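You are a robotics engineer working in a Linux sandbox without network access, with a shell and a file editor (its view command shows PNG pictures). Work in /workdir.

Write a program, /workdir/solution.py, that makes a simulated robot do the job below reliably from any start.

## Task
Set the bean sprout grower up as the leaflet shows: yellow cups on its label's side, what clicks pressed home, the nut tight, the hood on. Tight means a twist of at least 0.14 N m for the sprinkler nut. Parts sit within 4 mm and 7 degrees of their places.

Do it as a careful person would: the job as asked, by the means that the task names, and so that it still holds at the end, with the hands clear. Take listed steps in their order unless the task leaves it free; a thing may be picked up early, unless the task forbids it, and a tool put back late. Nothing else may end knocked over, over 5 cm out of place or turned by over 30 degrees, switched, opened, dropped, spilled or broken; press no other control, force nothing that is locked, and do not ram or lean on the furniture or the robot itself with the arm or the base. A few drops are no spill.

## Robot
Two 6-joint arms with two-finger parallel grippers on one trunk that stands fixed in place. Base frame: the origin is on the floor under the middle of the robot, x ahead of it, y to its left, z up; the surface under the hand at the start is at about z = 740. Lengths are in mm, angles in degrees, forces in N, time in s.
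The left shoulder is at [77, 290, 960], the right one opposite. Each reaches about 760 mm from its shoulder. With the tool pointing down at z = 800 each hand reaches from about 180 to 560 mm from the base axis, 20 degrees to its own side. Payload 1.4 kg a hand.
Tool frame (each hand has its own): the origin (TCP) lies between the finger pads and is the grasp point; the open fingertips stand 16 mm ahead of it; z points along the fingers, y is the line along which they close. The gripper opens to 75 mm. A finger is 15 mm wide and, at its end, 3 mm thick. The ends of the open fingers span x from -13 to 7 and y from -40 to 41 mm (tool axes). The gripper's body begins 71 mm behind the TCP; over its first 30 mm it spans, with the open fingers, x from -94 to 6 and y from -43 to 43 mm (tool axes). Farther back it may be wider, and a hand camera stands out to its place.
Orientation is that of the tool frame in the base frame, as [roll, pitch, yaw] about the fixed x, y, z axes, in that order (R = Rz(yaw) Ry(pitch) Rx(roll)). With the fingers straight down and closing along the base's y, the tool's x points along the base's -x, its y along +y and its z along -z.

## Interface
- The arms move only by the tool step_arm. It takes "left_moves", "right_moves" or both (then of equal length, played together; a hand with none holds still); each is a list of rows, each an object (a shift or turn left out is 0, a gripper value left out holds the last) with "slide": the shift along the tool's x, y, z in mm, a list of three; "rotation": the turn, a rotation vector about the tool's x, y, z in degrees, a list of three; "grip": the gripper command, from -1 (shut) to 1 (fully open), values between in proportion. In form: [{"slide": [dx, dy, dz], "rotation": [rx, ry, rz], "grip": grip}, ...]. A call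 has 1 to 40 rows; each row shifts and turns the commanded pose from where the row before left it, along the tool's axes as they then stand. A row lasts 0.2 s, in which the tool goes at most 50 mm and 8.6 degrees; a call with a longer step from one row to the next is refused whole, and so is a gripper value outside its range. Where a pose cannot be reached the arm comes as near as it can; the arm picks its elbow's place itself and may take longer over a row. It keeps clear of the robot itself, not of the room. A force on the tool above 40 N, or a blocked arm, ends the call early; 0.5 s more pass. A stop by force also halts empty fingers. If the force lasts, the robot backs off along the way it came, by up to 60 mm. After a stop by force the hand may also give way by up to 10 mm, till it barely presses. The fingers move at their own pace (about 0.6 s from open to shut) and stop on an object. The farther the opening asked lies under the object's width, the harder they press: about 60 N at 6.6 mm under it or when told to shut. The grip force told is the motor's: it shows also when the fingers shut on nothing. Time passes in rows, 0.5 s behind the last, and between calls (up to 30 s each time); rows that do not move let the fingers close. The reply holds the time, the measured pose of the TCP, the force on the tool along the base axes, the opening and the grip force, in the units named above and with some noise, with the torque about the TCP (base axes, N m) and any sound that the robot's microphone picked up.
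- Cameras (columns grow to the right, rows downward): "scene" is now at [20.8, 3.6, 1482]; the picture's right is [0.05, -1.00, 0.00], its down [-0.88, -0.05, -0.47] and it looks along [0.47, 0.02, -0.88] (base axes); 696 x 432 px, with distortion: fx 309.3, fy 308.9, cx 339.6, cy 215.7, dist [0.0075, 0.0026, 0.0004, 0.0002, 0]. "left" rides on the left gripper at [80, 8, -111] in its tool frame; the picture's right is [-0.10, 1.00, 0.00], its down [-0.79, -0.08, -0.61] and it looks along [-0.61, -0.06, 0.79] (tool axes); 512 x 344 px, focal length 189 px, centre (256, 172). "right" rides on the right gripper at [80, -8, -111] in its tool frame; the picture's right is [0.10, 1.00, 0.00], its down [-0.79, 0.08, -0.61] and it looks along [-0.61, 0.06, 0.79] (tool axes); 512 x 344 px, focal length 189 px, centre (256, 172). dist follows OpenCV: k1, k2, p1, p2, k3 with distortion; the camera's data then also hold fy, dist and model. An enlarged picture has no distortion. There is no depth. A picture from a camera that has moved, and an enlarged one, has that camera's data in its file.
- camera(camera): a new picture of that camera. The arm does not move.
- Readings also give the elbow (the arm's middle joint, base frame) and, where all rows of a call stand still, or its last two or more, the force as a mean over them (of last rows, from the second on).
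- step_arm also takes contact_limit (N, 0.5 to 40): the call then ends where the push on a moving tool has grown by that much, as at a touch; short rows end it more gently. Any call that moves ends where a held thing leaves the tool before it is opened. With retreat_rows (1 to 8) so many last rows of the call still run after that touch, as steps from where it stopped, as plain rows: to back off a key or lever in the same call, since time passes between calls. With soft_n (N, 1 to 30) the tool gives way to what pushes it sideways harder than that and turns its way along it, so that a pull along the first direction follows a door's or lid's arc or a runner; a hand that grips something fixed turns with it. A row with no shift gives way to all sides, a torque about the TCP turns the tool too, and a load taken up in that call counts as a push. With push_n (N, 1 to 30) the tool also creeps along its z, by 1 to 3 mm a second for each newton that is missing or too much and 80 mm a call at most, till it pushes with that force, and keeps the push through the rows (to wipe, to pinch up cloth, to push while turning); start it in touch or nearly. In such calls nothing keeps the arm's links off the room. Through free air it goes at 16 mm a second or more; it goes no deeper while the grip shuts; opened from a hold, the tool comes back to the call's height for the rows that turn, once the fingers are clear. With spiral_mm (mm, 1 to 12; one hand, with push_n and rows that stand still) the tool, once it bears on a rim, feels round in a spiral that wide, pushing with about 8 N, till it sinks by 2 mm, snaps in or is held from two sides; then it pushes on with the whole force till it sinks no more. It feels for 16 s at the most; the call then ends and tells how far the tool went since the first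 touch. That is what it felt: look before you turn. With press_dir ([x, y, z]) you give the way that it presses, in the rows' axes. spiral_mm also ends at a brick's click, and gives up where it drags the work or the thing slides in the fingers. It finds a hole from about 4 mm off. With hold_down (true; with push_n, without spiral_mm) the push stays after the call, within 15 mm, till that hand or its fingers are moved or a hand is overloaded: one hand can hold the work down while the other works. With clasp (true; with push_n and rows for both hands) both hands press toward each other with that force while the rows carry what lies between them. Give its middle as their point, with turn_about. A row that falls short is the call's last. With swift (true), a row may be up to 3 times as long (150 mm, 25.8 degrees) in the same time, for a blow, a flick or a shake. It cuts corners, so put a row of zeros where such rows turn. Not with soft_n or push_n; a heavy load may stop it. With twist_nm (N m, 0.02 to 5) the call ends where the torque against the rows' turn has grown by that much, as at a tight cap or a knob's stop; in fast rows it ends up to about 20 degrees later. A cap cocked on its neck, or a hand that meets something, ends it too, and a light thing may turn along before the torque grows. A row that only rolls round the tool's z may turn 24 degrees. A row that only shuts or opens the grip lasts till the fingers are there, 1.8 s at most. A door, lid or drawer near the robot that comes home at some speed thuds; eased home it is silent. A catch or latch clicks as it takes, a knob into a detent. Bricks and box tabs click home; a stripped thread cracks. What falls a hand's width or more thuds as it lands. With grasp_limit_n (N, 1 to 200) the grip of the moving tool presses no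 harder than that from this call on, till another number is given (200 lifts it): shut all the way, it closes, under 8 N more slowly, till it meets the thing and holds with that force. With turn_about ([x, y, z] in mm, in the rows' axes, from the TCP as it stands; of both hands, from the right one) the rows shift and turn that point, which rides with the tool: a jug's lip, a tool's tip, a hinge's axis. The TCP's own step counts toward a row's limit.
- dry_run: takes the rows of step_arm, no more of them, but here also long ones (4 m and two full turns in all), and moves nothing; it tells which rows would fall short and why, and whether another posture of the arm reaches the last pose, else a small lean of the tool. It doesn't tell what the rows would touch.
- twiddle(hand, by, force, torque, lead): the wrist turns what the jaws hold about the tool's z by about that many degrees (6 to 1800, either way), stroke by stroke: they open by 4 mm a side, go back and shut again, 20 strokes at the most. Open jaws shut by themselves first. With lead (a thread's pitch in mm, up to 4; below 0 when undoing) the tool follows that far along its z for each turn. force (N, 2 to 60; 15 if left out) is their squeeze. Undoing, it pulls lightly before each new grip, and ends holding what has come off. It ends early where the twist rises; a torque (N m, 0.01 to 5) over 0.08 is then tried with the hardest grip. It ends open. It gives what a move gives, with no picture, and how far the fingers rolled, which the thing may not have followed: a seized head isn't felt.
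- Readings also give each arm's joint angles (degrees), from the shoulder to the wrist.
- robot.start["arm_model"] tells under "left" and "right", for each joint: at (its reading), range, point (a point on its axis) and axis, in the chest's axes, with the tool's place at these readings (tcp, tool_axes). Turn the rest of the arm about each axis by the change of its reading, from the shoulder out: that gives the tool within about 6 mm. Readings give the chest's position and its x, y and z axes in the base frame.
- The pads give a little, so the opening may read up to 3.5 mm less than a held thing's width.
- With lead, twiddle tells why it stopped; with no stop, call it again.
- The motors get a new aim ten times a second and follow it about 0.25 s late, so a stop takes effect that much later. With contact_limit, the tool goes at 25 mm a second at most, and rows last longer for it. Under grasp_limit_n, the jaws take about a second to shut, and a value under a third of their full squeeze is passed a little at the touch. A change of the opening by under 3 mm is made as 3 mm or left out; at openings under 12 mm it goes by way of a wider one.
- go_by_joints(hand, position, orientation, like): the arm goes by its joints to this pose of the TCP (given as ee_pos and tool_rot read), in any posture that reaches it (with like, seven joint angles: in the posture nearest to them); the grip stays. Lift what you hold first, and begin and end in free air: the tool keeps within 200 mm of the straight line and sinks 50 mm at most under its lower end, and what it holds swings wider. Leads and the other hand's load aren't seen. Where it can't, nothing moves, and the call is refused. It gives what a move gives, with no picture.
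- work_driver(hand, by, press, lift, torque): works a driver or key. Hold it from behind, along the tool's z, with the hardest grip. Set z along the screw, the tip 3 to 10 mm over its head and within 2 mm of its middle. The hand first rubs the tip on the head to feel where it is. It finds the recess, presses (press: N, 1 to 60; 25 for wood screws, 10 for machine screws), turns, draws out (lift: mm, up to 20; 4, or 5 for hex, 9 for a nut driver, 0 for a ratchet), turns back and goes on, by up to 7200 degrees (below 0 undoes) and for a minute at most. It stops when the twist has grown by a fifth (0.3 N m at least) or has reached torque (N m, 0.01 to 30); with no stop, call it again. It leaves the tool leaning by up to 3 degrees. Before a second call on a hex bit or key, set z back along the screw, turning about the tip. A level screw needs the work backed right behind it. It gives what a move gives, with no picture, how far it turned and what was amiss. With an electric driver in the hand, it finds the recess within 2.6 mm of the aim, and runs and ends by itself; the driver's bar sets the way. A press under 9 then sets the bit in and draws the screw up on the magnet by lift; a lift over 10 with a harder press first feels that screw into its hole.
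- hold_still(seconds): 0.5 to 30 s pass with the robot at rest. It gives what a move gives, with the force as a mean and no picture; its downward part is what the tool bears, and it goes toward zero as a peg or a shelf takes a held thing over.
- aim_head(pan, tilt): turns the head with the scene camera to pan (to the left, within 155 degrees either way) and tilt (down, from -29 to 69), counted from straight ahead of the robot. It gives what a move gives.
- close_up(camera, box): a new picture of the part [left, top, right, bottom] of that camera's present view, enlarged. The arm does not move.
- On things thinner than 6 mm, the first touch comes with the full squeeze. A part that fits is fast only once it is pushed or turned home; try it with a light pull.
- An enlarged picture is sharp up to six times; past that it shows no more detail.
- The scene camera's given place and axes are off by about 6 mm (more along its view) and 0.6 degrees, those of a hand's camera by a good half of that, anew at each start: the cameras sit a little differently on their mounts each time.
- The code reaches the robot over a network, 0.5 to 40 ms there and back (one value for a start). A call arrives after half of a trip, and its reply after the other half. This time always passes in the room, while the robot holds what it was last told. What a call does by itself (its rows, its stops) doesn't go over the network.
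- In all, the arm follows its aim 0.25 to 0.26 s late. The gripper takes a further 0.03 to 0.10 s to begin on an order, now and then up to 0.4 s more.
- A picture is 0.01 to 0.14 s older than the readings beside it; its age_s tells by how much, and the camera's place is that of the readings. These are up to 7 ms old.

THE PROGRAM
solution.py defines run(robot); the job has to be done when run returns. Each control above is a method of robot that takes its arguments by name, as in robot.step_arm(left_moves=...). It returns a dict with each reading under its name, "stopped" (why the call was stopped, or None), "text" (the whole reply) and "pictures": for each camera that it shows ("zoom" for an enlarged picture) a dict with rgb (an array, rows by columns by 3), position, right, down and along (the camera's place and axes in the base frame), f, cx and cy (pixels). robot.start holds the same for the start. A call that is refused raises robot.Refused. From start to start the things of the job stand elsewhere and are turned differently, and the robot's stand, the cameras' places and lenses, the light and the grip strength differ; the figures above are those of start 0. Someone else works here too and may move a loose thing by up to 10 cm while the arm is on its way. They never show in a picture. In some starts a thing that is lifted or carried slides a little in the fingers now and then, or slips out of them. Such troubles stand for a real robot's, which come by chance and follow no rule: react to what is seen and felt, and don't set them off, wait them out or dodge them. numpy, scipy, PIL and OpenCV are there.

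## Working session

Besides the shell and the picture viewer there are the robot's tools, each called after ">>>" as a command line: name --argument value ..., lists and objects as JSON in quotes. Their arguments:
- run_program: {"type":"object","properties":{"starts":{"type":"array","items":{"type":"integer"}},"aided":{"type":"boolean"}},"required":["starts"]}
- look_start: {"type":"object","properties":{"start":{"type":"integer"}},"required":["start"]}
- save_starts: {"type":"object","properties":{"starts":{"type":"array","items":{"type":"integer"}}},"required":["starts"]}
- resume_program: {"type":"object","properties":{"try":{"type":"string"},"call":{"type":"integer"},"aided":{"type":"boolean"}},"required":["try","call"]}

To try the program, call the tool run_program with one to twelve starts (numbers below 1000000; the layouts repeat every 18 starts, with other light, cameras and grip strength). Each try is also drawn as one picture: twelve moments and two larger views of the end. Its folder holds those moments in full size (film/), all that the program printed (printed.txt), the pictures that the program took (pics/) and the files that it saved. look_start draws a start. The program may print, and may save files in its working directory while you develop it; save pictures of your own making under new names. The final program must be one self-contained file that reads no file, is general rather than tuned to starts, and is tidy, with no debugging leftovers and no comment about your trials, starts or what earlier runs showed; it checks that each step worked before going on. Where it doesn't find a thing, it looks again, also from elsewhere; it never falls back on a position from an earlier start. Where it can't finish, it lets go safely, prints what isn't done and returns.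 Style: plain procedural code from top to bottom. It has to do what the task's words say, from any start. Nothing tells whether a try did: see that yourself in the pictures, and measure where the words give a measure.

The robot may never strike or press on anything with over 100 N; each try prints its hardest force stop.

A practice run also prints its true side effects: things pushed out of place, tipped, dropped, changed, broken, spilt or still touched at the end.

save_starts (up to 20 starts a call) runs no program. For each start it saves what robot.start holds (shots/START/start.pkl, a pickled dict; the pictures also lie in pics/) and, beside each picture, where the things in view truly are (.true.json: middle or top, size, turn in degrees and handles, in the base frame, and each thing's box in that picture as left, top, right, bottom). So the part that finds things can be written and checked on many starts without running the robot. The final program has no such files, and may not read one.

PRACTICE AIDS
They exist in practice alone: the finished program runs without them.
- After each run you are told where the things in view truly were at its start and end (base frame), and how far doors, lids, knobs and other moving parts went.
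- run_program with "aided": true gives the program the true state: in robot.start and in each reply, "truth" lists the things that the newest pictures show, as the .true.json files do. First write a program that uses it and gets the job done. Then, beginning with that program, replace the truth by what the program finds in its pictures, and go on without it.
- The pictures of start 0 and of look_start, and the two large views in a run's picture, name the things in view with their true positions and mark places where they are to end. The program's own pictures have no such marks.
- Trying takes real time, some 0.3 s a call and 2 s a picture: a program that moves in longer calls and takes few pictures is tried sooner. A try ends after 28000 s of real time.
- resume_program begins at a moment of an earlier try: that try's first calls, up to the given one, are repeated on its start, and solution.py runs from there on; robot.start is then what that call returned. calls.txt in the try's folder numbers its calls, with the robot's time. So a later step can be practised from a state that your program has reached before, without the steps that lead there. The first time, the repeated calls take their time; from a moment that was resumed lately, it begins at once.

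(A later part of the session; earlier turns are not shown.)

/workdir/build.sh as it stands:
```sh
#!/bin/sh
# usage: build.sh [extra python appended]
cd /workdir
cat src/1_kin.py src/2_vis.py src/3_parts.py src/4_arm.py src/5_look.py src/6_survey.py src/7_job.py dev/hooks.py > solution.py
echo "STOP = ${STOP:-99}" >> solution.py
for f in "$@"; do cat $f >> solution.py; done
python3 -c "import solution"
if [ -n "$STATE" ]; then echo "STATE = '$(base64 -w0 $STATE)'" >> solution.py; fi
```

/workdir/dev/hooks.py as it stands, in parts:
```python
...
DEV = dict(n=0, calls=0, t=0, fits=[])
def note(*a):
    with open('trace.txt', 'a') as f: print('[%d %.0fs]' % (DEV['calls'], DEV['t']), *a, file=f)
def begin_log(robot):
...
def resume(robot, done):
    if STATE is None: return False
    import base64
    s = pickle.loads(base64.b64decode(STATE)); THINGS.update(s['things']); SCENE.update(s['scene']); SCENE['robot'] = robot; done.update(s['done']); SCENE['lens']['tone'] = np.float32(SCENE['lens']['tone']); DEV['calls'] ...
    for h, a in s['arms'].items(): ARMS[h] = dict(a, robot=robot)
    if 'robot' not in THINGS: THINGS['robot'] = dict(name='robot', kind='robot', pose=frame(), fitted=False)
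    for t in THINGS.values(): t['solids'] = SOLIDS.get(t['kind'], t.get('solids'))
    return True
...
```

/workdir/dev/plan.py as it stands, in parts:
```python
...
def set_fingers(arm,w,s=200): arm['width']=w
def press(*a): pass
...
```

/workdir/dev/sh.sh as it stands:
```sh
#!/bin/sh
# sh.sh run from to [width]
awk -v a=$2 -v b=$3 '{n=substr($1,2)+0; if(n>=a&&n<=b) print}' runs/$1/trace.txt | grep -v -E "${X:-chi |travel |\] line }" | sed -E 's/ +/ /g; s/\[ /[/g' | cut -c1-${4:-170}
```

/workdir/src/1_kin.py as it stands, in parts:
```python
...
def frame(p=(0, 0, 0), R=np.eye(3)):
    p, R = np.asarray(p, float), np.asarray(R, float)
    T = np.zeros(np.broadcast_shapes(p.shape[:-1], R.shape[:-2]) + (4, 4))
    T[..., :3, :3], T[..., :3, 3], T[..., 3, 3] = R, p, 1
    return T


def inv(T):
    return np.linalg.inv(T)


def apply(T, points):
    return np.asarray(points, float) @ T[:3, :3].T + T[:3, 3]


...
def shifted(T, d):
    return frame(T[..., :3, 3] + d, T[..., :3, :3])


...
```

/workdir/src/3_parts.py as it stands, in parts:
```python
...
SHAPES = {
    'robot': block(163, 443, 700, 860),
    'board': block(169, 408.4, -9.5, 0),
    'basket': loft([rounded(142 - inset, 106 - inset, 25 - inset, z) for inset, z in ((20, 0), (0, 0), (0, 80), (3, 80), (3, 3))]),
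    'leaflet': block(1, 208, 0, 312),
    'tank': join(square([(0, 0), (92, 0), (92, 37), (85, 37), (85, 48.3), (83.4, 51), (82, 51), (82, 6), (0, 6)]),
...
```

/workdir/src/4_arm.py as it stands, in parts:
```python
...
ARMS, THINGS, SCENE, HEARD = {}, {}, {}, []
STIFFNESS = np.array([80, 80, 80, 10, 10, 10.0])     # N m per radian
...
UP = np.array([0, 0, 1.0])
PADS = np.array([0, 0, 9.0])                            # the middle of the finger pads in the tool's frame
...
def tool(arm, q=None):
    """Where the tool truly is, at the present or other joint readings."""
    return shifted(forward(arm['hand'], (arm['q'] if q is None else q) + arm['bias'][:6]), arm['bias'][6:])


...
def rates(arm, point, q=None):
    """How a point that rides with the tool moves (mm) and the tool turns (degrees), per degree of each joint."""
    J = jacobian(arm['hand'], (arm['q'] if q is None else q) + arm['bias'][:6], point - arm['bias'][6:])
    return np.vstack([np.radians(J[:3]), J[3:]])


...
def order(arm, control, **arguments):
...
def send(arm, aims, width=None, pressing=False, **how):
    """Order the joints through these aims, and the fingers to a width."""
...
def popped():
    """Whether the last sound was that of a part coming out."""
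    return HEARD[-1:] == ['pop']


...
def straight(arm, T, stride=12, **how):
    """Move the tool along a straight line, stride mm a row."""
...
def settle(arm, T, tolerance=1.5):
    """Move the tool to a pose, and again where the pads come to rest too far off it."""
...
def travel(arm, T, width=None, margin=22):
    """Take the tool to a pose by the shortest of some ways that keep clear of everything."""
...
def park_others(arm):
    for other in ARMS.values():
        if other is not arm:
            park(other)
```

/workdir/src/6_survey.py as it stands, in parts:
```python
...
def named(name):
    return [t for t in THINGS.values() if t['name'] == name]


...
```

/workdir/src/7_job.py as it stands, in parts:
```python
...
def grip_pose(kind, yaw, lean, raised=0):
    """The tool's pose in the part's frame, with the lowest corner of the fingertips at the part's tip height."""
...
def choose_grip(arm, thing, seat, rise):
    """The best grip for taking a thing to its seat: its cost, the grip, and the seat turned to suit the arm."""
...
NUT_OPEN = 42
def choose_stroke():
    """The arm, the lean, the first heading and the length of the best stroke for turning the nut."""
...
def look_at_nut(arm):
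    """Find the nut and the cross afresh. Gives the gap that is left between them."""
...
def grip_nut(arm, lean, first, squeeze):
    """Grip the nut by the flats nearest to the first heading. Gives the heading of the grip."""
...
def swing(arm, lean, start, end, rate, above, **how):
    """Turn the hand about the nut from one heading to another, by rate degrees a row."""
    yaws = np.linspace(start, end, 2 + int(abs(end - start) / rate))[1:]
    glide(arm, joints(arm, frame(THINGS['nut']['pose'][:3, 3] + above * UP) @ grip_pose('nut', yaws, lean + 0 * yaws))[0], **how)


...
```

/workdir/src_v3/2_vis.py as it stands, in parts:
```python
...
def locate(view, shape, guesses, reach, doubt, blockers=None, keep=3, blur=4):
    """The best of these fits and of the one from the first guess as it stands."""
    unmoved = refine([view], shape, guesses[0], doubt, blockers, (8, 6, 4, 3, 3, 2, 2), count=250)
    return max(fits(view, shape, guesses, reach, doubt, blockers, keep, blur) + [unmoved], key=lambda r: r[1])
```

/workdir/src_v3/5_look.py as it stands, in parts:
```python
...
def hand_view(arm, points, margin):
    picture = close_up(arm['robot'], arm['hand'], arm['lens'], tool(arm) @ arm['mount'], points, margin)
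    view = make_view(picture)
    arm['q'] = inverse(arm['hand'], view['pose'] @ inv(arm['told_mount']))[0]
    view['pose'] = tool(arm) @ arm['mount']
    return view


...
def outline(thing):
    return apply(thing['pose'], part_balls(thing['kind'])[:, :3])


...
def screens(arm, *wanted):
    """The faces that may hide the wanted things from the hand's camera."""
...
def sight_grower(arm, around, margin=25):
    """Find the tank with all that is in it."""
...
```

View /tmp/a.png

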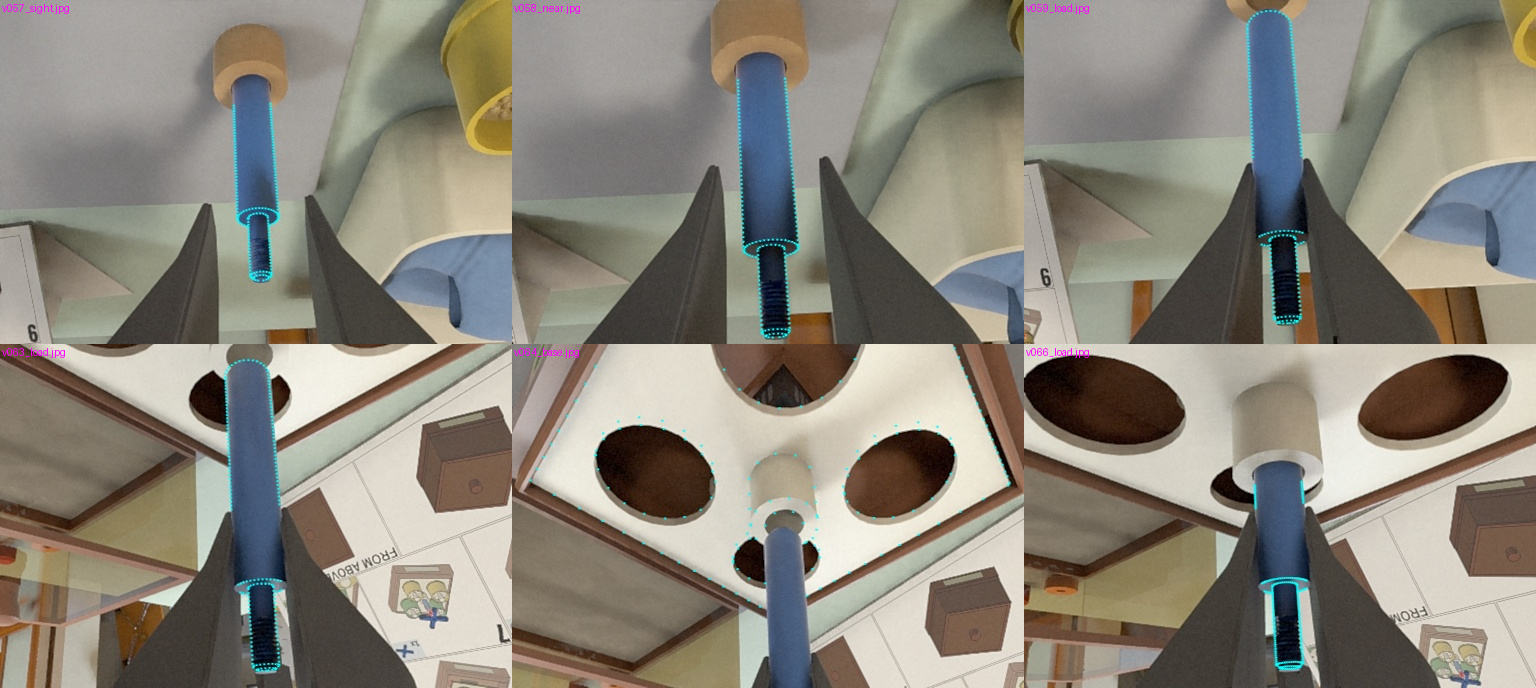

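```bash
cd /workdir && X="chi |travel " sh dev/sh.sh 041_start46 355 380 150; echo; sh dev/sh.sh 041_start46 572 590 200; echo;  sh dev/sh.sh 040_start28 852 874 170; sed -n '228,250p' runs/040_start28/calls.txt | tr '\n' ';'
```

```text
[355 606s] v136 load 0.87 [0. 0. -0.] [-0.04 0.02 -0.06] [0.22 0.07 0.32 0.32 0.19 0.29] 27.1 30.5
[355 606s] v137 base 0.74 [0.02 0.09 -0.24] [-0.25 0.39 0.18] [0.13 0.11 0.11 0.08 0.09 0.08]
[355 606s] line [0.42 -3.01] gap 4.6
[356 609s] line [-1.13 -1.22] gap 4.0
[357 611s] line [0.06 -0.88] gap 3.3
[358 613s] line [0.32 -0.58] gap 3.1
[359 614s] line [-0.47 0.16] gap 2.9
[360 616s] lowered [-1.6 0.08 5.15] [-1.39 0.32 1.28] F [-4.8, -3.3, 0.9] w 27.1
[361 617s] REPLY step_arm None ['heard=pop']
[361 617s] press 3 [524.91 -7.05 890.71]
[362 618s] pushed [-2.33 0.26 -0.31] [-1.22 0.93 1.2 ] F [1.1, 0.3, 0.0] w 27.1
[363 620s] down [-2.3 -1.88 0.31] [-0.43 0.35 0.07] F [5.5, 4.2, 1.1] w 27.1
[364 621s] press 3 [525.88 -9.31 890.3 ]
[365 622s] eased [-2.59 -2.1 -0.3 ] [-0.51 0.46 0.01] F [-2.6, -1.3, 1.0] w 27.1
[366 622s] v138 sight 0.56 [-0.16 -0.8 -1.47] [0.38 0.31 -1.24] [2.8 2.69 2.72 0.44 0.47 0.7 ]
[367 622s] v139 load 0.86 [-0.05 0. -0.07] [-0.62 -0.68 0.28] [0.22 0.07 0.33 0.32 0.2 0.29] 27.1 30.6
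[367 622s] v140 base 0.74 [0.21 0.15 -0.08] [0.03 -0.12 -0.1 ] [0.14 0.12 0.1 0.08 0.09 0.09]
[367 622s] SEEN nut z0 along -2.10 across -0.63 up 1.40 tilt [-0.16 0.15 1.36]
[367 622s] SEEN nut z8 along -2.08 across -0.61 up 1.40 tilt [-0.16 0.15 1.36]
[368 624s] REPLY step_arm None ['heard=snap']
[371 626s] v141 sight 0.60 [-0.89 0.22 0.58] [-0.31 0.27 0.64] [3. 2.88 2.79 0.45 0.48 0.7 ]
[371 626s] v142 placed 0.86 [-1.52 -1.8 0.84] [0.12 -0.26 0.36]
[371 626s] checkpoint nuton
[371 626s] strokes right 40 90.0 114
[373 630s] v143 sight 0.67 [0.6 0.26 -0.79] [0.25 0.15 0.38] [3.17 2.66 2.79 0.44 0.54 0.67]
[375 633s] v144 nut 0.77 [-1.05 3.05 0.09] 1.3596921489200096
[375 633s] v145 cross 0.53 [-2.59 1.43 0.58] 89.71085054589204
[375 633s] gap 7.87 skew -0.7 {'cross': -91.0, ' pipe': -127.0, 'r nut': 55.0, ' tank': -90.0} rel -178.0
[376 635s] miss [0.93 -0.62 -0.23]
[378 640s] REPLY step_arm None ['heard=pop']
[378 640s] stroke 73 by 97 rate 7.0 twist 0.05 w 27.1 [-4.3, -4.6, 2.7] off [-1.92 1. -1.22]

[572 887s] LAG [29.93 40.11 79.1 20.58 15.79 21.53] [29.87 47.26 83.54 32. 12.43 21.63] ['t: 887.1', 'stops so far: 15', 'stopped in row 4 (right hand): the arm was blocked (hand on something outside)
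[572 887s] REPLY step_arm stopped in row 4 (right hand): the arm was blocked (hand on something outside); the commanded pose is now the measured one []
[573 888s] press 15 [527.2 -7.28 880.54]
[574 890s] LAG [29.88 40.01 79.4 20.3 15.86 21.54] [30.03 48.98 84.58 35.44 11.8 21.54] ['t: 890.2', 'stops so far: 16', 'stopped in row 7 (right hand): the arm was blocked (hand on something outside)
[574 890s] REPLY step_arm stopped in row 7 (right hand): the arm was blocked (hand on something outside); the commanded pose is now the measured one []
[575 891s] press 20 [527.69 -8.46 880.14]
[576 894s] LAG [29.97 39.78 79.97 19.83 15.87 21.58] [29.86 50.74 86.33 38.57 11.03 21.51] ['t: 893.5', 'stops so far: 17', 'stopped in row 7 (right hand): the arm was blocked (hand on something outsi
[576 894s] REPLY step_arm stopped in row 7 (right hand): the arm was blocked (hand on something outside); the commanded pose is now the measured one []
[577 894s] press 25 [526.78 -7.68 880.12]
[579 896s] v200 sight 0.57 [0.36 0.08 -0.3 ] [-0.12 -0.1 0.17] [2.85 2.56 2.76 0.45 0.51 0.7 ]
[580 896s] v201 load 0.82 [0.04 -0.04 -0.12] [0.1 0.2 0.03] [0.29 0.12 0.36 0.32 0.16 0.29] 29.0 26.4
[580 896s] v202 base 0.64 [-0.31 0.48 -0.7 ] [0. 0.23 -0.14] [0.19 0.37 0.33 0.25 0.3 0.19]
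[580 896s] reseat [0.46 -0.04 4. ] [0.4 0.08 -0. ] [('riser pipe', [531.0, 2.0, 829.0], 1), ('sprinkler nut', [530.0, 3.0, 882.0], 1)]
[582 900s] press 3 [526.74 -11.09 879.95]
[583 901s] press 6 [526.34 -11.49 878.83]
[584 902s] press 10 [525.52 -11.6 877.06]
[585 904s] LAG [29.8 39.54 80.32 19.51 15.85 21.2 ] [29.78 46.71 84.43 31.3 12.51 21.63] ['t: 904.1', 'heard: snap', 'stops so far: 18', 'stopped in row 4 (right hand): the arm was blocked (hand on so
[585 904s] REPLY step_arm stopped in row 4 (right hand): the arm was blocked (hand on something outside); the commanded pose is now the measured one ['heard=snap']
[586 905s] press 15 [526.65 -9.81 880.4 ]
[590 909s] v203 nut 0.81 [-2.18 2.99 -0.82] 163.60274859890814
[590 909s] v204 cross 0.49 [0.06 -3.91 -0.3 ] -115.40252614573288
[590 909s] gap 7.54 skew 64.4 {'cross': -115.0, ' pipe': -151.0, 'r nut': -34.0, ' tank': -90.0} rel 117.0

[854 1514s] v288 nut 0.75 [0.1 0.35 -0.09] -25.124194054096222
[854 1514s] v289 cross 0.52 [-0.51 0.49 -0.41] 5.550799380553395
[854 1514s] gap 8.40 skew 5.1 {} rel 0
[855 1517s] miss [-0.73 0.49 -0.67]
[857 1523s] stroke 83 by 107 rate 7.0 twist 0.07 w 27.2 [-5.5, -5.6, -0.4] [0.26 1.56 -0.1 0.77 -0.86 -1.48] dz 4.6
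[861 1531s] REPLY step_arm None ['heard=snap']
[862 1531s] v290 nut 0.76 [0.22 -0.35 -1.01] -22.14728758200624
[862 1531s] v291 cross 0.49 [-0.71 -0.03 -0.55] -6.2472067917149365
[862 1531s] gap 7.94 skew 83.3 {} rel 0
[863 1533s] miss [-0.93 0.19 -0.16]
[865 1539s] stroke 86 by 110 rate 7.0 twist 0.07 w 29.0 [-5.4, -5.9, 0.2] [0.12 1.28 0.14 0.31 -1.03 -1.49] dz 4.0
[870 1548s] v292 nut 0.80 [-0.35 0.1 -0.47] -23.260172959584565
[870 1548s] v293 cross 0.54 [-0.32 0.05 0.03] -8.945665058195797
[870 1548s] gap 7.44 skew 80.6 {} rel 0
[871 1550s] miss [-0.66 -0.11 0.76]
[873 1556s] REPLY step_arm None ['heard=pop']
[873 1556s] stroke 85 by 109 rate 7.0 twist 0.06 w 27.2 [-4.5, -4.7, 0.0] [0.17 1.75 -0.82 1.56 -1.23 -1.65] dz 2.4
228 379.2 s step_arm;229 379.3 s close_up;230 380.3 s close_up;231 382.3 s step_arm;232 384.1 s step_arm;233 385.8 s step_arm;234 387.5 s step_arm;235 388.8 s step_arm;236 390.2 s step_arm;237 391.9 s step_arm;238 393.6 s step_arm;239 395.0 s step_arm;240 396.7 s step_arm;241 398.1 s step_arm;242 399.4 s step_arm;243 401.1 s step_arm;244 402.9 s step_arm;245 404.2 s step_arm;246 404.2 s close_up;247 405.4 s close_up;248 405.8 s close_up;249 408.6 s step_arm;250 409.9 s step_arm;
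```

```bash
cd /workdir && ls runs/041_start44/*.pkl && cat > dev/x5.py <<'E'

def shove(arm, F):
    J = rates(arm, apply(tool(arm), PADS))
    wind = np.degrees(np.degrees(np.asarray(F, float) @ J[:3]) / 1000 / STIFFNESS)
    aim = DEV['q0'] + arm['sag'] + wind + np.clip(4 * wind, -arm['band'], arm['band'])
    send(arm, list(np.linspace(arm['aim'], aim, 3)[1:]) + [aim], pressing=True)
def measure(arm, tag):
    riser, tank, deck = named('riser')[0], THINGS['tank'], named('deck')[0]
    view = hand_view(arm, np.vstack([outline(riser), outline(deck)]), 5)
    near = hand_view(arm, outline(riser)[8:], 10)
    T, s1, _ = locate(view, SHAPES['tank'], [tank['pose']], 12, [4, 4, 4, 2, 2, 2], screens(arm, tank))
    fix = T @ inv(tank['pose'])
    D, s3, _ = locate(view, SHAPES['deck'], [fix @ deck['pose']], 5, [2, 2, 2, 1, 1, 1], screens(arm, deck))
    R, s2, _ = locate(near, SHAPES['riser'], [fix @ riser['pose'], tool(arm) @ inv(DEV['grip'])], 8, [0.3, 0.3, 3, 3, 3, 1], screens(arm, riser))
    rel, drel = inv(T) @ R, inv(T) @ D
    r = DEV['reply']
    note(tag, HEARD[-1:], 'F', r[arm['hand'] + '_wrist_force'], 'moved', apply(tool(arm), PADS) - DEV['p0'], 'riser', rel[:3, 3], 'lean', np.degrees(rel[:2, 2]), 'deck', drel[:3, 3], np.degrees(drel[:2, 2]), '%.2f %.2f' % (s1, s2),
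         [(t['centre'], t['tilt']) for t in DEV.get('truth', []) if t['name'] in ('riser pipe', 'water pump')])
def run(robot):
    begin_log(robot); done = {}
    resume(robot, done)
    arm, riser = ARMS['left'], named('riser')[0]
    grip = DEV['grip'] = choose_grip(arm, riser, riser['pose'], 10)[1]
    travel(arm, riser['pose'] @ grip @ frame([0, 0, -40]), 32)
    sight_grower(arm, outline(THINGS['tank']))
    settle(arm, riser['pose'] @ grip @ frame([0, 0, -3]))
    sight_grower(arm, outline(THINGS['tank']))
    settle(arm, riser['pose'] @ grip, 1)
    DEV['p0'] = apply(tool(arm), PADS)
    measure(arm, 'open')
    set_fingers(arm, 0, 50)
    press(arm, 0)
    for name, way in (('+x', [1, 0, 0]), ('-x', [-1, 0, 0]), ('+y', [0, 1, 0]), ('up', [0, 0, 1]), ('+x', [1, 0, 0]), ('up', [0, 0, 1])):
        DEV['q0'], DEV['p0'] = arm['q'].copy(), apply(tool(arm), PADS)
        measure(arm, 'start')
        for f in (2, 4, 6, 8, 10, 13):
            shove(arm, f * np.array(way))
            measure(arm, '%s %d' % (name, f))
            if popped() or np.linalg.norm(apply(tool(arm), PADS) - DEV['p0']) > 9: break
        shove(arm, [0, 0, 0]); measure(arm, 'back')
        if popped():
            set_fingers(arm, 30); measure(arm, 'released')
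            set_fingers(arm, 0, 50); press(arm, 0)
            for f in (3, 6, 10, 15, 20, 25):
                press(arm, f); measure(arm, 'press %d' % f)
                if not popped(): break
            press(arm, 0); measure(arm, 'eased')
        set_fingers(arm, 30); measure(arm, 'released')
        set_fingers(arm, 0, 50); press(arm, 0)
E
STATE=$(ls runs/041_start44/state_*_riser.pkl) ./build.sh dev/x5.py
```

```text
runs/041_start44/fits.pkl
runs/041_start44/state_0076_pump.pkl
runs/041_start44/state_0108_deck.pkl
runs/041_start44/state_0144_riser.pkl
runs/041_start44/state_0173_cross.pkl
runs/041_start44/state_0199_nuton.pkl
runs/041_start44/state_0278_nuton.pkl
runs/041_start44/state_0348_nuton.pkl
runs/041_start44/state_0417_nuton.pkl
runs/041_start44/state_0486_nuton.pkl
runs/041_start44/state_0555_nuton.pkl
runs/041_start44/state_0624_nuton.pkl
runs/041_start44/state_0694_nuton.pkl
runs/041_start44/state_0766_nuton.pkl
```

>>> resume_program --try "041_start44" --call 144 --aided true

```text
start 44: the program ran to its end; ended at 352 s after 230 calls; force stops 0; side effects: sprout pipe is still touched; picture: runs/042_start44/film.png
truly, at the start (base frame, mm): cup deck middle [430.0, 225.0, 764.0], turned -90.0 degrees; soybean cup middle [286.0, 468.0, 767.0], turned 56.0 degrees; bean weight middle [244.0, 168.0, 764.0], turned 8.0 degrees; soybean cup middle [288.0, -171.0, 776.0], turned -87.0 degrees; bean weight middle [208.0, 77.0, 764.0], turned -12.0 degrees; mung bean cup middle [255.0, -250.0, 776.0], turned -90.0 degrees; bean weight middle [291.0, -3.0, 764.0], turned -114.0 degrees; mung bean cup middle [255.0, 240.0, 776.0], turned -90.0 degrees; bean weight middle [215.0, -45.0, 764.0], turned -89.0 degrees;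 sprinkler cross middle [255.0, -355.0, 762.0], turned -90.0 degrees; smoked hood middle [430.0, -222.0, 813.0], turned -90.0 degrees; drain cap middle [356.0, -356.0, 759.0], turned -52.0 degrees; water pump middle [392.0, 426.0, 760.0], turned 22.0 degrees; riser pipe middle [400.0, 362.0, 802.0], turned -90.0 degrees; sprinkler nut middle [446.0, -377.0, 756.0], turned -57.0 degrees; grey sprouter board middle [370.0, 0.0, 754.0], turned -90.0 degrees
truly, at the end (base frame, mm): cup deck middle [436.0, 2.0, 804.0], turned -90.0 degrees; soybean cup middle [286.0, 468.0, 767.0], turned 56.0 degrees; bean weight middle [244.0, 168.0, 764.0], turned 8.0 degrees; soybean cup middle [288.0, -171.0, 776.0], turned -87.0 degrees; bean weight middle [208.0, 77.0, 764.0], turned -12.0 degrees; mung bean cup middle [255.0, -250.0, 776.0], turned -90.0 degrees; bean weight middle [291.0, -3.0, 764.0], turned -114.0 degrees; mung bean cup middle [255.0, 240.0, 776.0], turned -90.0 degrees; bean weight middle [215.0, -45.0, 764.0], turned -89.0 degrees; sprinkler cross middle [255.0, -355.0, 762.0], turned -90.0 degrees; smoked hood middle [430.0, -222.0, 813.0], turned -90.0 degrees; drain cap middle [356.0, -356.0, 759.0], turned -52.0 degrees; water pump middle [435.0, 2.0, 770.0], turned 0.0 degrees; riser pipe middle [435.0, 2.0, 829.0], turned -141.0 degrees; sprinkler nut middle [446.0, -377.0, 756.0], turned -57.0 degrees; sprouter tank middle [435.0, 2.0, 774.0], turned -90.0 degrees
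```

```bash
cd /workdir && grep -E "moved|heard" runs/042_start44/trace.txt | grep -v LAG | sed -E 's/ +/ /g; s/\[ /[/g; s/^\[[0-9]+ [0-9]+s\] //; s/\.0,/,/g; s/\.0\]/]/g' | cut -c1-220
```

```text
open [] F [-4.3, 3.7, -0.4] moved [-0.54 0.5 0.11] riser [0.47 -0.32 27.12] lean [0.07 -0.17] deck [0.68 -0.62 41.25] [0.09 -0.16] 0.67 0.75 [([430, 0, 770], 0), ([430, 0, 829], 0)]
start [] F [-0.8, 0.3, -0.6] moved [-0.54 0.49 0.11] riser [0.43 -0.33 27.08] lean [0.07 -0.13] deck [0.7 -0.65 41.25] [-0.13 0.09] 0.73 0.77 [([430, 0, 770], 0), ([430, 0, 829], 0)]
+x 2 [] F [-4.5, 1.8, -3.9] moved [1.02 0.99 0.37] riser [0.45 -0.32 27.07] lean [0.04 -0.15] deck [0.69 -0.63 41.27] [-0.11 0.02] 0.73 0.75 [([430, 0, 770], 0), ([430, 0, 829], 0)]
+x 4 [] F [-5.5, 1.5, -4.7] moved [1.67 1.04 0.77] riser [-0.23 -0.95 27.45] lean [-0.47 0.14] deck [-0.58 -0.64 41.59] [-0.26 -0.11] 0.62 0.71 [([430, 0, 770], 0), ([430, 0, 829], 0)]
+x 6 [] F [-5.8, -1.4, -4.9] moved [2. 1.13 0.94] riser [0.42 -0.35 27. ] lean [0.16 -0.18] deck [0.7 -0.65 41.24] [-0.07 -0.02] 0.70 0.74 [([430, 0, 770], 0), ([430, 0, 829], 0)]
REPLY step_arm None ['heard=pop']
+x 8 ['pop'] F [-6.3, 0.6, -2] moved [8.01 1.55 2.61] riser [0.53 -0.24 26.07] lean [1.18 0.06] deck [0.71 -0.46 41.26] [-0.72 -0.43] 0.59 0.71 [([434, 1, 770], 0), ([435, 1, 830], 0)]
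back ['pop'] F [-1.8, 2.1, -0.5] moved [2.57 0.02 1.37] riser [0.43 -1.73 28.27] lean [0.4 -0.03] deck [0.77 -2.14 41. ] [0.13 0.08] 0.58 0.74 [([434, 1, 770], 0), ([434, 1, 830], 0)]
released ['pop'] F [-0.4, 0.1, 0] moved [2.5 -0.05 1.44] riser [-0.27 -1.58 26.02] lean [0.5 0.81] deck [0.69 -2.31 38.98] [0.3 0.91] 0.59 0.75 [([434, 1, 770], 0), ([434, 1, 830], 0)]
press 3 ['pop'] F [0.3, 0.2, 4.2] moved [2.35 1.45 0.17] riser [-0.4 0.32 28.28] lean [0.5 -0.33] deck [0.7 -0.56 41.34] [0.08 -0.01] 0.73 0.74 [([434, 1, 770], 0), ([434, 1, 830], 0)]
press 6 ['pop'] F [1.1, -0.5, 7.6] moved [2.76 2.39 -0.42] riser [-0.42 0.35 28.25] lean [0.53 -0.42] deck [0.7 -0.56 41.34] [0.14 -0.11] 0.72 0.74 [([434, 1, 770], 0), ([434, 1, 830], 0)]
press 10 ['pop'] F [-0.5, 0.6, 12.3] moved [2.37 2.71 -1.01] riser [-0.65 0.27 23.97] lean [0.97 1.65] deck [0.56 0.25 39.71] [0.09 0.18] 0.60 0.75 [([434, 1, 770], 0), ([434, 1, 830], 0)]
REPLY step_arm None ['heard=snap']
press 15 ['snap'] F [-0.1, -1, 16.8] moved [1.87 3.94 -3.09] riser [0.77 -0.69 27.21] lean [-0.02 0.02] deck [0.68 -0.48 41.5 ] [0.16 -0.11] 0.74 0.77 [([434, 1, 770], 0), ([434, 1, 829], 0)]
eased ['snap'] F [-0.7, 0.6, 0.8] moved [3.83 1.64 0.19] riser [3.28 -0.09 24.7 ] lean [-0.48 1.98] deck [1.68 0.18 40.59] [-0.15 0.94] 0.44 0.73 [([434, 1, 770], 0), ([434, 1, 829], 0)]
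released ['snap'] F [1.4, -0.2, 0.1] moved [3.96 1.75 0.2 ] riser [-0.53 0.07 25.46] lean [1.53 -0.24] deck [0.51 -0.55 39.53] [1.04 0.14] 0.60 0.75 [([434, 1, 770], 0), ([434, 1, 829], 0)]
start ['snap'] F [-0.1, 0.1, 0] moved [-0.51 0.54 -0.09] riser [0.45 -0.33 27.19] lean [0.24 -0.19] deck [0.68 -0.58 41.42] [0.16 -0.03] 0.72 0.73 [([434, 1, 770], 0), ([434, 1, 829], 0)]
-x 2 ['snap'] F [2.5, 0.6, 2.3] moved [-2.91 -0.41 -0.75] riser [0.75 -0.69 27.24] lean [-0.06 0.02] deck [0.69 -0.56 41.41] [0.09 -0.11] 0.77 0.74 [([434, 1, 770], 0), ([434, 1, 829], 0)]
-x 4 ['snap'] F [3.8, -0.2, 2] moved [-4.33 -0.09 -1.1 ] riser [-1.97 0.05 26.56] lean [1.61 -0.29] deck [-0.87 -0.59 40.63] [1.14 0.1 ] 0.58 0.76 [([434, 1, 770], 0), ([434, 1, 829], 0)]
-x 6 ['snap'] F [6.5, -0.2, 3.9] moved [-4.94 0.33 -1.42] riser [0.76 -0.66 27.37] lean [0.02 -0.04] deck [0.67 -0.57 41.56] [0.23 -0.11] 0.75 0.76 [([434, 1, 770], 0), ([434, 1, 829], 0)]
-x 8 ['snap'] F [6.8, 0.1, 2.6] moved [-5.94 0.42 -1.51] riser [0.79 -0.65 27.36] lean [-0.01 -0.07] deck [0.68 -0.55 41.54] [0.17 -0.15] 0.73 0.76 [([434, 1, 770], 0), ([434, 1, 829], 0)]
-x 10 ['snap'] F [8.8, 0.8, 2.3] moved [-6.63 0.62 -1.8 ] riser [-1.61 0.07 28.01] lean [0.43 -0.6 ] deck [-0.67 -0.58 42.11] [0.05 -0.27] 0.63 0.76 [([434, 1, 770], 0), ([434, 1, 829], 0)]
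-x 13 ['snap'] F [12.7, -0.5, 4.2] moved [-7.56 0.81 -1.94] riser [0.74 -0.68 27.49] lean [-0. -0.05] deck [0.68 -0.58 41.66] [0.21 -0.1 ] 0.72 0.76 [([434, 1, 770], 0), ([434, 1, 829], 0)]
REPLY step_arm None ['heard=pop']
back ['pop'] F [1, -1.2, 0.2] moved [-2.23 -0.17 -0.32] riser [-1.17 0.23 26.96] lean [0.55 -0.55] deck [-1.21 -0.36 41.09] [0.04 -0.14] 0.71 0.75 [([434, 1, 770], 0), ([433, 1, 829], 0)]
REPLY step_arm None ['heard=snap']
released ['snap'] F [2.5, -2.6, 0.1] moved [-2.17 0.09 -0.3 ] riser [-0.5 -0.53 27.01] lean [0.27 0.02] deck [-1.22 -0.37 41.13] [0.08 -0.11] 0.72 0.75 [([434, 1, 770], 0), ([433, 1, 829], 0)]
press 3 ['snap'] F [-0.1, 0.2, 4.9] moved [-2.76 0.66 -1.45] riser [-0.47 -0.51 27.01] lean [0.13 -0. ] deck [-1.21 -0.38 41.17] [-0.06 -0.01] 0.74 0.75 [([434, 1, 770], 0), ([433, 1, 829], 0)]
eased ['snap'] F [-0.1, -0.4, -0.5] moved [-2.18 0.16 -0.29] riser [-1.21 0.27 27.26] lean [0.62 -0.33] deck [-1.21 -0.38 41.36] [-0.01 0.11] 0.72 0.73 [([434, 1, 770], 0), ([433, 1, 829], 0)]
released ['snap'] F [1.2, -0.1, 0.5] moved [-1.81 0.64 -0.28] riser [-1.28 0.3 27.16] lean [0.57 -0.36] deck [-1.22 -0.37 41.2 ] [-0.01 -0.06] 0.71 0.76 [([434, 1, 770], 0), ([433, 1, 829], 0)]
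start ['snap'] F [-1, 0, -0.5] moved [-0.53 0.47 0.14] riser [-0.45 -0.51 27.01] lean [0.27 0. ] deck [-1.21 -0.38 41.31] [-0.04 0.11] 0.73 0.75 [([434, 1, 770], 0), ([433, 1, 829], 0)]
+y 2 ['snap'] F [2.6, -3.8, 3.1] moved [0.95 3.03 -0.58] riser [-1.26 0.41 25.13] lean [0.61 1.66] deck [-1.22 0.53 41.97] [-0.16 0.23] 0.57 0.74 [([434, 1, 770], 0), ([433, 1, 829], 0)]
+y 4 ['snap'] F [2.7, -6.1, 3.3] moved [0.98 4.07 -0.63] riser [-1.25 0.33 27.24] lean [0.68 -0.39] deck [-1.22 -0.31 41.52] [0.08 0.04] 0.72 0.74 [([434, 1, 770], 0), ([433, 1, 829], 0)]
+y 6 ['snap'] F [-0.4, -4.1, 3.6] moved [0.21 5.41 -1.28] riser [-0.47 -0.51 27.05] lean [0.02 0.2 ] deck [-1.25 -0.34 41.23] [-0.14 0.12] 0.64 0.76 [([434, 1, 770], 0), ([433, 1, 829], 0)]
+y 8 ['snap'] F [2.2, -8.3, 4.1] moved [0.74 6.41 -1.09] riser [-1.34 0.44 27.2 ] lean [0.83 -0.61] deck [-1.22 -0.39 41.34] [0.14 -0.12] 0.71 0.67 [([434, 1, 770], 0), ([433, 1, 829], 0)]
+y 10 ['snap'] F [0.8, -9.4, 2.5] moved [1.15 7.09 -1.4 ] riser [-1.26 0.45 27.09] lean [0.8 -0.57] deck [-1.23 -0.37 41.26] [0.1 -0.11] 0.71 0.66 [([434, 1, 770], 0), ([433, 1, 829], 0)]
+y 13 ['snap'] F [-0.3, -10.5, 3.5] moved [1.4 8.39 -1.84] riser [-1.32 1.51 27.93] lean [0.87 -0.15] deck [-1.24 0.75 41.98] [0.19 0.24] 0.61 0.66 [([434, 1, 770], 0), ([433, 1, 829], 0)]
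back ['snap'] F [0.2, 0.6, 0.4] moved [-0.41 1.1 0.14] riser [-1.21 0.43 27.11] lean [0.66 -0.46] deck [-1.21 -0.39 41.24] [-0.01 -0.01] 0.74 0.75 [([434, 1, 770], 0), ([433, 1, 829], 0)]
released ['snap'] F [-1, 1.5, -0.2] moved [-0.15 1.27 0.14] riser [-1.21 0.41 27.22] lean [0.59 -0.46] deck [-1.22 -0.41 41.26] [0.01 -0.05] 0.72 0.77 [([434, 1, 770], 0), ([433, 1, 829], 0)]
start ['snap'] F [-1, -0.6, 0.4] moved [-0.68 0.52 -0.15] riser [-1.17 0.37 27.11] lean [0.67 -0.52] deck [-1.22 -0.4 41.23] [-0. -0.05] 0.74 0.74 [([434, 1, 770], 0), ([433, 1, 829], 0)]
up 2 ['snap'] F [-1, 1.5, -5.4] moved [0.04 0.39 0.9 ] riser [-1.57 0.15 24.31] lean [1.58 0.07] deck [-1.28 -0.33 40.28] [-0.66 0.06] 0.60 0.74 [([434, 1, 770], 0), ([433, 1, 829], 0)]
up 4 ['snap'] F [-0.1, 0.1, -6.7] moved [0.3 0.33 1.31] riser [-0.44 -0.49 27.01] lean [0.17 0.04] deck [-1.2 -0.38 41.22] [-0.04 0.04] 0.71 0.74 [([434, 1, 770], 0), ([433, 1, 829], 0)]
up 6 ['snap'] F [0.8, -0.5, -8.3] moved [0.11 -0.45 1.58] riser [-1.18 0.25 27.24] lean [0.57 -0.26] deck [-1.21 -0.41 41.35] [-0.01 0.14] 0.72 0.74 [([434, 1, 770], 0), ([433, 1, 829], 0)]
up 8 ['snap'] F [-0.6, 1.1, -10.7] moved [0.25 -0.42 1.98] riser [-1.18 0.25 27.17] lean [0.55 -0.33] deck [-1.2 -0.41 41.31] [-0.09 0.1 ] 0.72 0.74 [([434, 1, 770], 0), ([433, 1, 829], 0)]
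up 10 ['snap'] F [-1.4, 0.4, -13] moved [0.39 -0.59 2.48] riser [-1.46 0.22 25.01] lean [1.28 -0.15] deck [-1.2 -0.29 40.86] [-0.96 -0.08] 0.65 0.72 [([434, 1, 770], 0), ([433, 1, 829], 0)]
up 13 ['snap'] F [-1, 0.1, -13.9] moved [0.8 -0.98 3.06] riser [-1.21 0.21 27.19] lean [0.53 -0.25] deck [-1.2 -0.41 41.28] [-0.09 0.13] 0.72 0.72 [([434, 1, 770], 0), ([433, 1, 829], 0)]
REPLY step_arm None ['heard=pop']
back ['pop'] F [-0.1, 0.3, 0.2] moved [-1.06 1.13 0.27] riser [-1.27 0.18 27.5 ] lean [0.77 -0.42] deck [-1.22 -0.46 41.47] [0.05 0.12] 0.71 0.75 [([433, 2, 770], 0), ([433, 2, 829], 0)]
REPLY step_arm None ['heard=snap']
released ['snap'] F [-2.2, 1.5, -1.1] moved [-1.19 0.92 0.25] riser [-0.53 -0.56 27.28] lean [0.14 0.29] deck [-1.22 -0.45 41.37] [-0.02 0.11] 0.68 0.77 [([433, 2, 770], 0), ([433, 2, 829], 0)]
press 3 ['snap'] F [2.4, -0.8, 6.4] moved [-2.47 0.68 -0.69] riser [-0.5 -0.53 27.04] lean [0.27 -0.01] deck [-1.19 -0.44 41.38] [0. 0.1] 0.71 0.77 [([433, 2, 770], 0), ([433, 2, 829], 0)]
eased ['snap'] F [2.5, -1, 0.9] moved [-1.62 0.3 0.39] riser [-1.49 0.47 27.23] lean [0.81 -0.53] deck [-1.21 -0.46 41.44] [0.01 0.1 ] 0.71 0.74 [([433, 2, 770], 0), ([433, 2, 829], 0)]
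released ['snap'] F [0.5, -0.1, -1.1] moved [-1.8 0.15 0.38] riser [-0.5 -0.54 27.25] lean [0.17 0.26] deck [-1.2 -0.46 41.41] [-0.03 0.15] 0.71 0.76 [([433, 2, 770], 0), ([433, 2, 829], 0)]
start ['snap'] F [-1.5, 1.4, -0.8] moved [-0.44 0.71 -0.42] riser [-1.5 0.56 27.27] lean [0.89 -0.63] deck [-1.19 -0.45 41.48] [0.04 0.09] 0.72 0.74 [([433, 2, 770], 0), ([433, 2, 829], 0)]
+x 2 ['snap'] F [-1.3, 0.4, -3.3] moved [1.96 2.6 0.22] riser [-1.5 0.75 26.03] lean [0.8 -1.19] deck [-1.19 -0.39 40.22] [-0.04 -0.42] 0.65 0.74 [([433, 2, 770], 0), ([433, 2, 829], 0)]
+x 4 ['snap'] F [-3.8, 0.9, -5] moved [2.69 2.31 0.37] riser [-1.62 1.06 23.92] lean [1.21 0.53] deck [-1.28 0.37 38.2 ] [0.42 1.11] 0.55 0.74 [([433, 2, 770], 0), ([433, 2, 829], 0)]
+x 6 ['snap'] F [-3.1, -1.1, -3] moved [3.36 2.4 0.67] riser [-1.35 0. 24.44] lean [0.22 -0.32] deck [-2.17 -0.41 38.76] [0.01 0.12] 0.44 0.74 [([433, 2, 770], 0), ([433, 2, 829], 0)]
REPLY step_arm None ['heard=pop']
+x 8 ['pop'] F [-6.7, -0.2, -0.3] moved [7.44 2.39 2.58] riser [0.98 -2.85 27.98] lean [-0.04 -0.93] deck [1.65 -3.15 40.39] [-0.01 -0.68] 0.53 0.61 [([436, 2, 770], 0), ([436, 2, 830], 0)]
back ['pop'] F [1.3, -1, -0.3] moved [2.54 0.83 1.27] riser [0.62 0.07 27.75] lean [-0.03 -0.83] deck [1.53 -0.33 40.19] [-0.08 -0.52] 0.67 0.73 [([436, 2, 770], 0), ([436, 2, 830], 0)]
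released ['pop'] F [0.5, -0.2, -0.1] moved [2.15 0.59 1.13] riser [0.82 -0.65 27.36] lean [-0.06 -0.15] deck [1.47 -0.32 40.16] [0. -0.43] 0.66 0.71 [([436, 2, 770], 0), ([436, 2, 830], 0)]
press 3 ['pop'] F [0.5, -0.5, 4.5] moved [2.35 1.62 0.14] riser [-0.6 -0.63 25.81] lean [0.73 -0. ] deck [-0.17 -0.32 38.93] [0.83 0.16] 0.57 0.72 [([436, 2, 770], 0), ([436, 2, 830], 0)]
press 6 ['pop'] F [1.1, -0.5, 8.2] moved [1.51 1.73 -0.59] riser [0.88 -0.57 27.33] lean [-0.17 -0.48] deck [1.33 -0.33 40.43] [0.04 -0.4 ] 0.70 0.74 [([436, 2, 770], 0), ([436, 2, 830], 0)]
press 10 ['pop'] F [0.3, -0.7, 12.6] moved [1.32 2.09 -1.34] riser [-0.12 0.52 26.93] lean [0.45 -1.35] deck [1.28 -0.28 40.12] [0.09 -0.64] 0.66 0.75 [([436, 2, 770], 0), ([436, 2, 830], 0)]
REPLY step_arm None ['heard=snap']
press 15 ['snap'] F [1.8, -0.1, 17.3] moved [0.6 3.01 -3.17] riser [-0.26 0.36 26.4 ] lean [0.46 -0.98] deck [1.15 -0.22 40.61] [0.03 -0.44] 0.70 0.73 [([436, 2, 770], 0), ([436, 2, 829], 0)]
eased ['snap'] F [-0.4, 0.5, 0.8] moved [2.42 1.03 -0.22] riser [0.51 -0.26 27.11] lean [0.12 -0.32] deck [1.19 -0.37 41.24] [0.05 0.01] 0.72 0.73 [([436, 2, 770], 0), ([436, 2, 829], 0)]
released ['snap'] F [0.6, -1.5, 1] moved [2.41 1.02 -0.22] riser [0.48 -0.28 26.43] lean [0.05 -0.32] deck [1.18 -0.33 40.46] [0.16 -0.24] 0.66 0.74 [([436, 2, 770], 0), ([436, 2, 829], 0)]
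start ['snap'] F [-0.3, 0.3, -0.4] moved [-0.34 0.54 -0.19] riser [-0.66 -0.09 27.71] lean [1.43 -3.64] deck [1.13 -1.81 43.63] [-0.32 -0.01] 0.55 0.71 [([436, 2, 770], 0), ([436, 2, 829], 0)]
up 2 ['snap'] F [-0.1, 1.8, -5.8] moved [-0.56 -0.47 0.87] riser [0.46 -0.28 26.14] lean [0.04 -0.51] deck [1.15 -0.33 40.29] [0.01 -0.33] 0.68 0.72 [([436, 2, 770], 0), ([436, 2, 829], 0)]
up 4 ['snap'] F [-1.8, 1.2, -9] moved [-0.1 -0.32 1.27] riser [0.53 -0.22 26.41] lean [0.08 -0.45] deck [1.17 -0.34 40.5 ] [0.11 -0.21] 0.66 0.73 [([436, 2, 770], 0), ([436, 2, 829], 0)]
up 6 ['snap'] F [0.5, -1.5, -9.1] moved [0.1 -0.39 1.84] riser [-0.67 0.09 24.08] lean [1.3 0.07] deck [1.1 -0.24 41.14] [-0.59 -0.58] 0.63 0.71 [([436, 2, 770], 0), ([436, 2, 829], 0)]
up 8 ['snap'] F [0, -0.2, -11.6] moved [0.46 -0.34 2.15] riser [-0.54 0.54 23.63] lean [1. 1.09] deck [1.06 0.29 37.82] [0.51 1.46] 0.58 0.70 [([436, 2, 770], 0), ([436, 2, 829], 0)]
up 10 ['snap'] F [1.6, -0.7, -12.7] moved [0.19 -0.88 2.3 ] riser [-0.65 0.11 23.94] lean [1.26 -0.01] deck [1.11 -0.21 41.27] [-0.87 -0.37] 0.64 0.70 [([436, 2, 770], 0), ([436, 2, 829], 0)]
up 13 ['snap'] F [2.3, -1.6, -13.3] moved [0.54 -1.63 3.2 ] riser [-0.67 0.01 24.25] lean [1.18 0.17] deck [1.12 -0.22 41.3 ] [-0.93 -0.4 ] 0.64 0.69 [([436, 2, 770], 0), ([436, 2, 829], 0)]
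back ['snap'] F [1.1, 0.3, -0.6] moved [-0.81 0.62 0.24] riser [0.45 -0.3 26.33] lean [0.11 -0.39] deck [1.17 -0.35 40.52] [0.07 -0.11] 0.67 0.72 [([435, 2, 770], 0), ([435, 2, 829], 0)]
released ['snap'] F [0.7, -0.8, -0.3] moved [-0.92 0.62 0.22] riser [0.49 -0.28 26.11] lean [-0.03 -0.42] deck [1.17 -0.32 40.18] [0.04 -0.37] 0.66 0.76 [([435, 2, 770], 0), ([435, 2, 829], 0)]
```

```bash
cd /workdir && cat > dev/x6.py <<'E'

def shove(arm, F):
    J = rates(arm, apply(tool(arm), PADS))
    wind = np.degrees(np.degrees(np.asarray(F, float) @ J[:3]) / 1000 / STIFFNESS)
    aim = DEV['q0'] + arm['sag'] + wind + np.clip(4 * wind, -arm['band'], arm['band'])
    send(arm, list(np.linspace(arm['aim'], aim, 3)[1:]) + [aim], pressing=True)
def state(arm, tag):
    hand_view(arm, outline(THINGS['tank']), 5)
    note('STATE', tag, HEARD[-1:], DEV['reply'][arm['hand'] + '_wrist_force'], arm['width'], arm['squeeze'], [(t['name'][-4:], t['centre'], t['tilt'], t['yaw']) for t in DEV.get('truth', []) if t['name'] in ('riser pipe', 'water pump', 'sprinkler nut')])
def run(robot):
    begin_log(robot); done = {}
    resume(robot, done)
    arm, lean, first, length = choose_stroke()
    park_others(arm)
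    start = grip_pose('nut', first - 18, lean)
    travel(arm, frame(THINGS['nut']['pose'][:3, 3]) @ start @ frame([0, 0, -40]), NUT_OPEN)
    sight_grower(arm, outline(THINGS['tank']))
    straight(arm, frame(THINGS['nut']['pose'][:3, 3] + 4 * UP) @ start)
    for S in (6, 4, 6, 3, 10):
        gap = look_at_nut(arm); state(arm, 'gap %.2f' % gap)
        yaw = grip_nut(arm, lean, first, S); state(arm, 'gripped %d' % S)
        swing(arm, lean, yaw, first - length, 7, 1.2, rest=0, free=False, push=2)
        note('stroke by', yaw - first + length, arm['twist'])
        send(arm, [arm['aim']] * 3); state(arm, 'turned')
        set_fingers(arm, NUT_OPEN)
        swing(arm, lean, first - length, first - 18, 7, 3)
    look_at_nut(arm); yaw = grip_nut(arm, lean, first, 25)
    DEV['q0'] = arm['q'].copy()
    for f in (4, 6, 8, 10):
        if not popped(): shove(arm, [f, 0, 0]); state(arm, 'shove %d' % f)
    shove(arm, [0, 0, 0]); state(arm, 'back')
    def release(): 
        set_fingers(arm, NUT_OPEN); order(arm, 'hold_still', seconds=2); state(arm, 'released')
    def pressing(S, most=20):
        look_at_nut(arm); grip_nut(arm, lean, first, S)
        for f in (3, 6, 10, 15, 20, 25, 30):
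            if popped() and f <= most: press(arm, f); state(arm, 'press %d' % f)
        press(arm, 0); release()
    release()
    if popped(): pressing(15)
    for lift in (3, 6, 10):
        if popped():
            look_at_nut(arm); grip_nut(arm, lean, first, 15)
            straight(arm, shifted(tool(arm), lift * UP), 3, free=False); state(arm, 'lifted %d' % lift)
            release()
        if popped(): pressing(25)
    for k in range(4):
        if popped():
            look_at_nut(arm); yaw = grip_nut(arm, lean, first, 15)
            swing(arm, lean, yaw, yaw - 40, 3, 1.2, free=False, push=8); state(arm, 'turned')
            release()
            swing(arm, lean, yaw - 40, first - 18, 7, 3)
E
STATE=runs/041_start44/state_0199_nuton.pkl ./build.sh dev/x6.py
```

```text
(no output)
```

>>> resume_program --try "041_start44" --call 199 --aided true

```text
start 44: the program ran to its end; ended at 413 s after 86 calls; force stops 0; side effects: none; picture: runs/043_start44/film.png
truly, at the start (base frame, mm): cup deck middle [430.0, 225.0, 764.0], turned -90.0 degrees; soybean cup middle [286.0, 468.0, 767.0], turned 56.0 degrees; bean weight middle [244.0, 168.0, 764.0], turned 8.0 degrees; soybean cup middle [288.0, -171.0, 776.0], turned -87.0 degrees; bean weight middle [208.0, 77.0, 764.0], turned -12.0 degrees; mung bean cup middle [255.0, -250.0, 776.0], turned -90.0 degrees; bean weight middle [291.0, -3.0, 764.0], turned -114.0 degrees; mung bean cup middle [255.0, 240.0, 776.0], turned -90.0 degrees; bean weight middle [215.0, -45.0, 764.0], turned -89.0 degrees; sprinkler cross middle [255.0, -355.0, 762.0], turned -90.0 degrees; smoked hood middle [430.0, -222.0, 813.0], turned -90.0 degrees; drain cap middle [356.0, -356.0, 759.0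], turned -52.0 degrees; water pump middle [392.0, 426.0, 760.0], turned 22.0 degrees; riser pipe middle [400.0, 362.0, 802.0], turned -90.0 degrees; sprinkler nut middle [446.0, -377.0, 756.0], turned -57.0 degrees; grey sprouter board middle [370.0, 0.0, 754.0], turned -90.0 degrees
truly, at the end (base frame, mm): cup deck middle [429.0, 0.0, 804.0], turned -90.0 degrees; soybean cup middle [286.0, 468.0, 767.0], turned 56.0 degrees; bean weight middle [244.0, 168.0, 764.0], turned 8.0 degrees; soybean cup middle [288.0, -171.0, 776.0], turned -87.0 degrees; bean weight middle [208.0, 77.0, 764.0], turned -12.0 degrees; mung bean cup middle [255.0, -250.0, 776.0], turned -90.0 degrees; bean weight middle [291.0, -3.0, 764.0], turned -114.0 degrees; mung bean cup middle [255.0, 240.0, 776.0], turned -90.0 degrees; bean weight middle [215.0, -45.0, 764.0], turned -89.0 degrees; sprinkler cross middle [429.0, 0.0, 862.0], turned -18.0 degrees; smoked hood middle [430.0, -222.0, 813.0], turned -90.0 degrees; drain cap middle [356.0, -356.0, 759.0], turned -52.0 degrees; water pump middle [430.0, 0.0, 770.0], turned 0.0 degrees; riser pipe middle [430.0, 0.0, 829.0], turned 177.0 degrees; sprinkler nut middle [430.0, 0.0, 880.0], turned -47.0 degrees; sprouter tank middle [430.0, 0.0, 774.0], turned -90.0 degrees
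```

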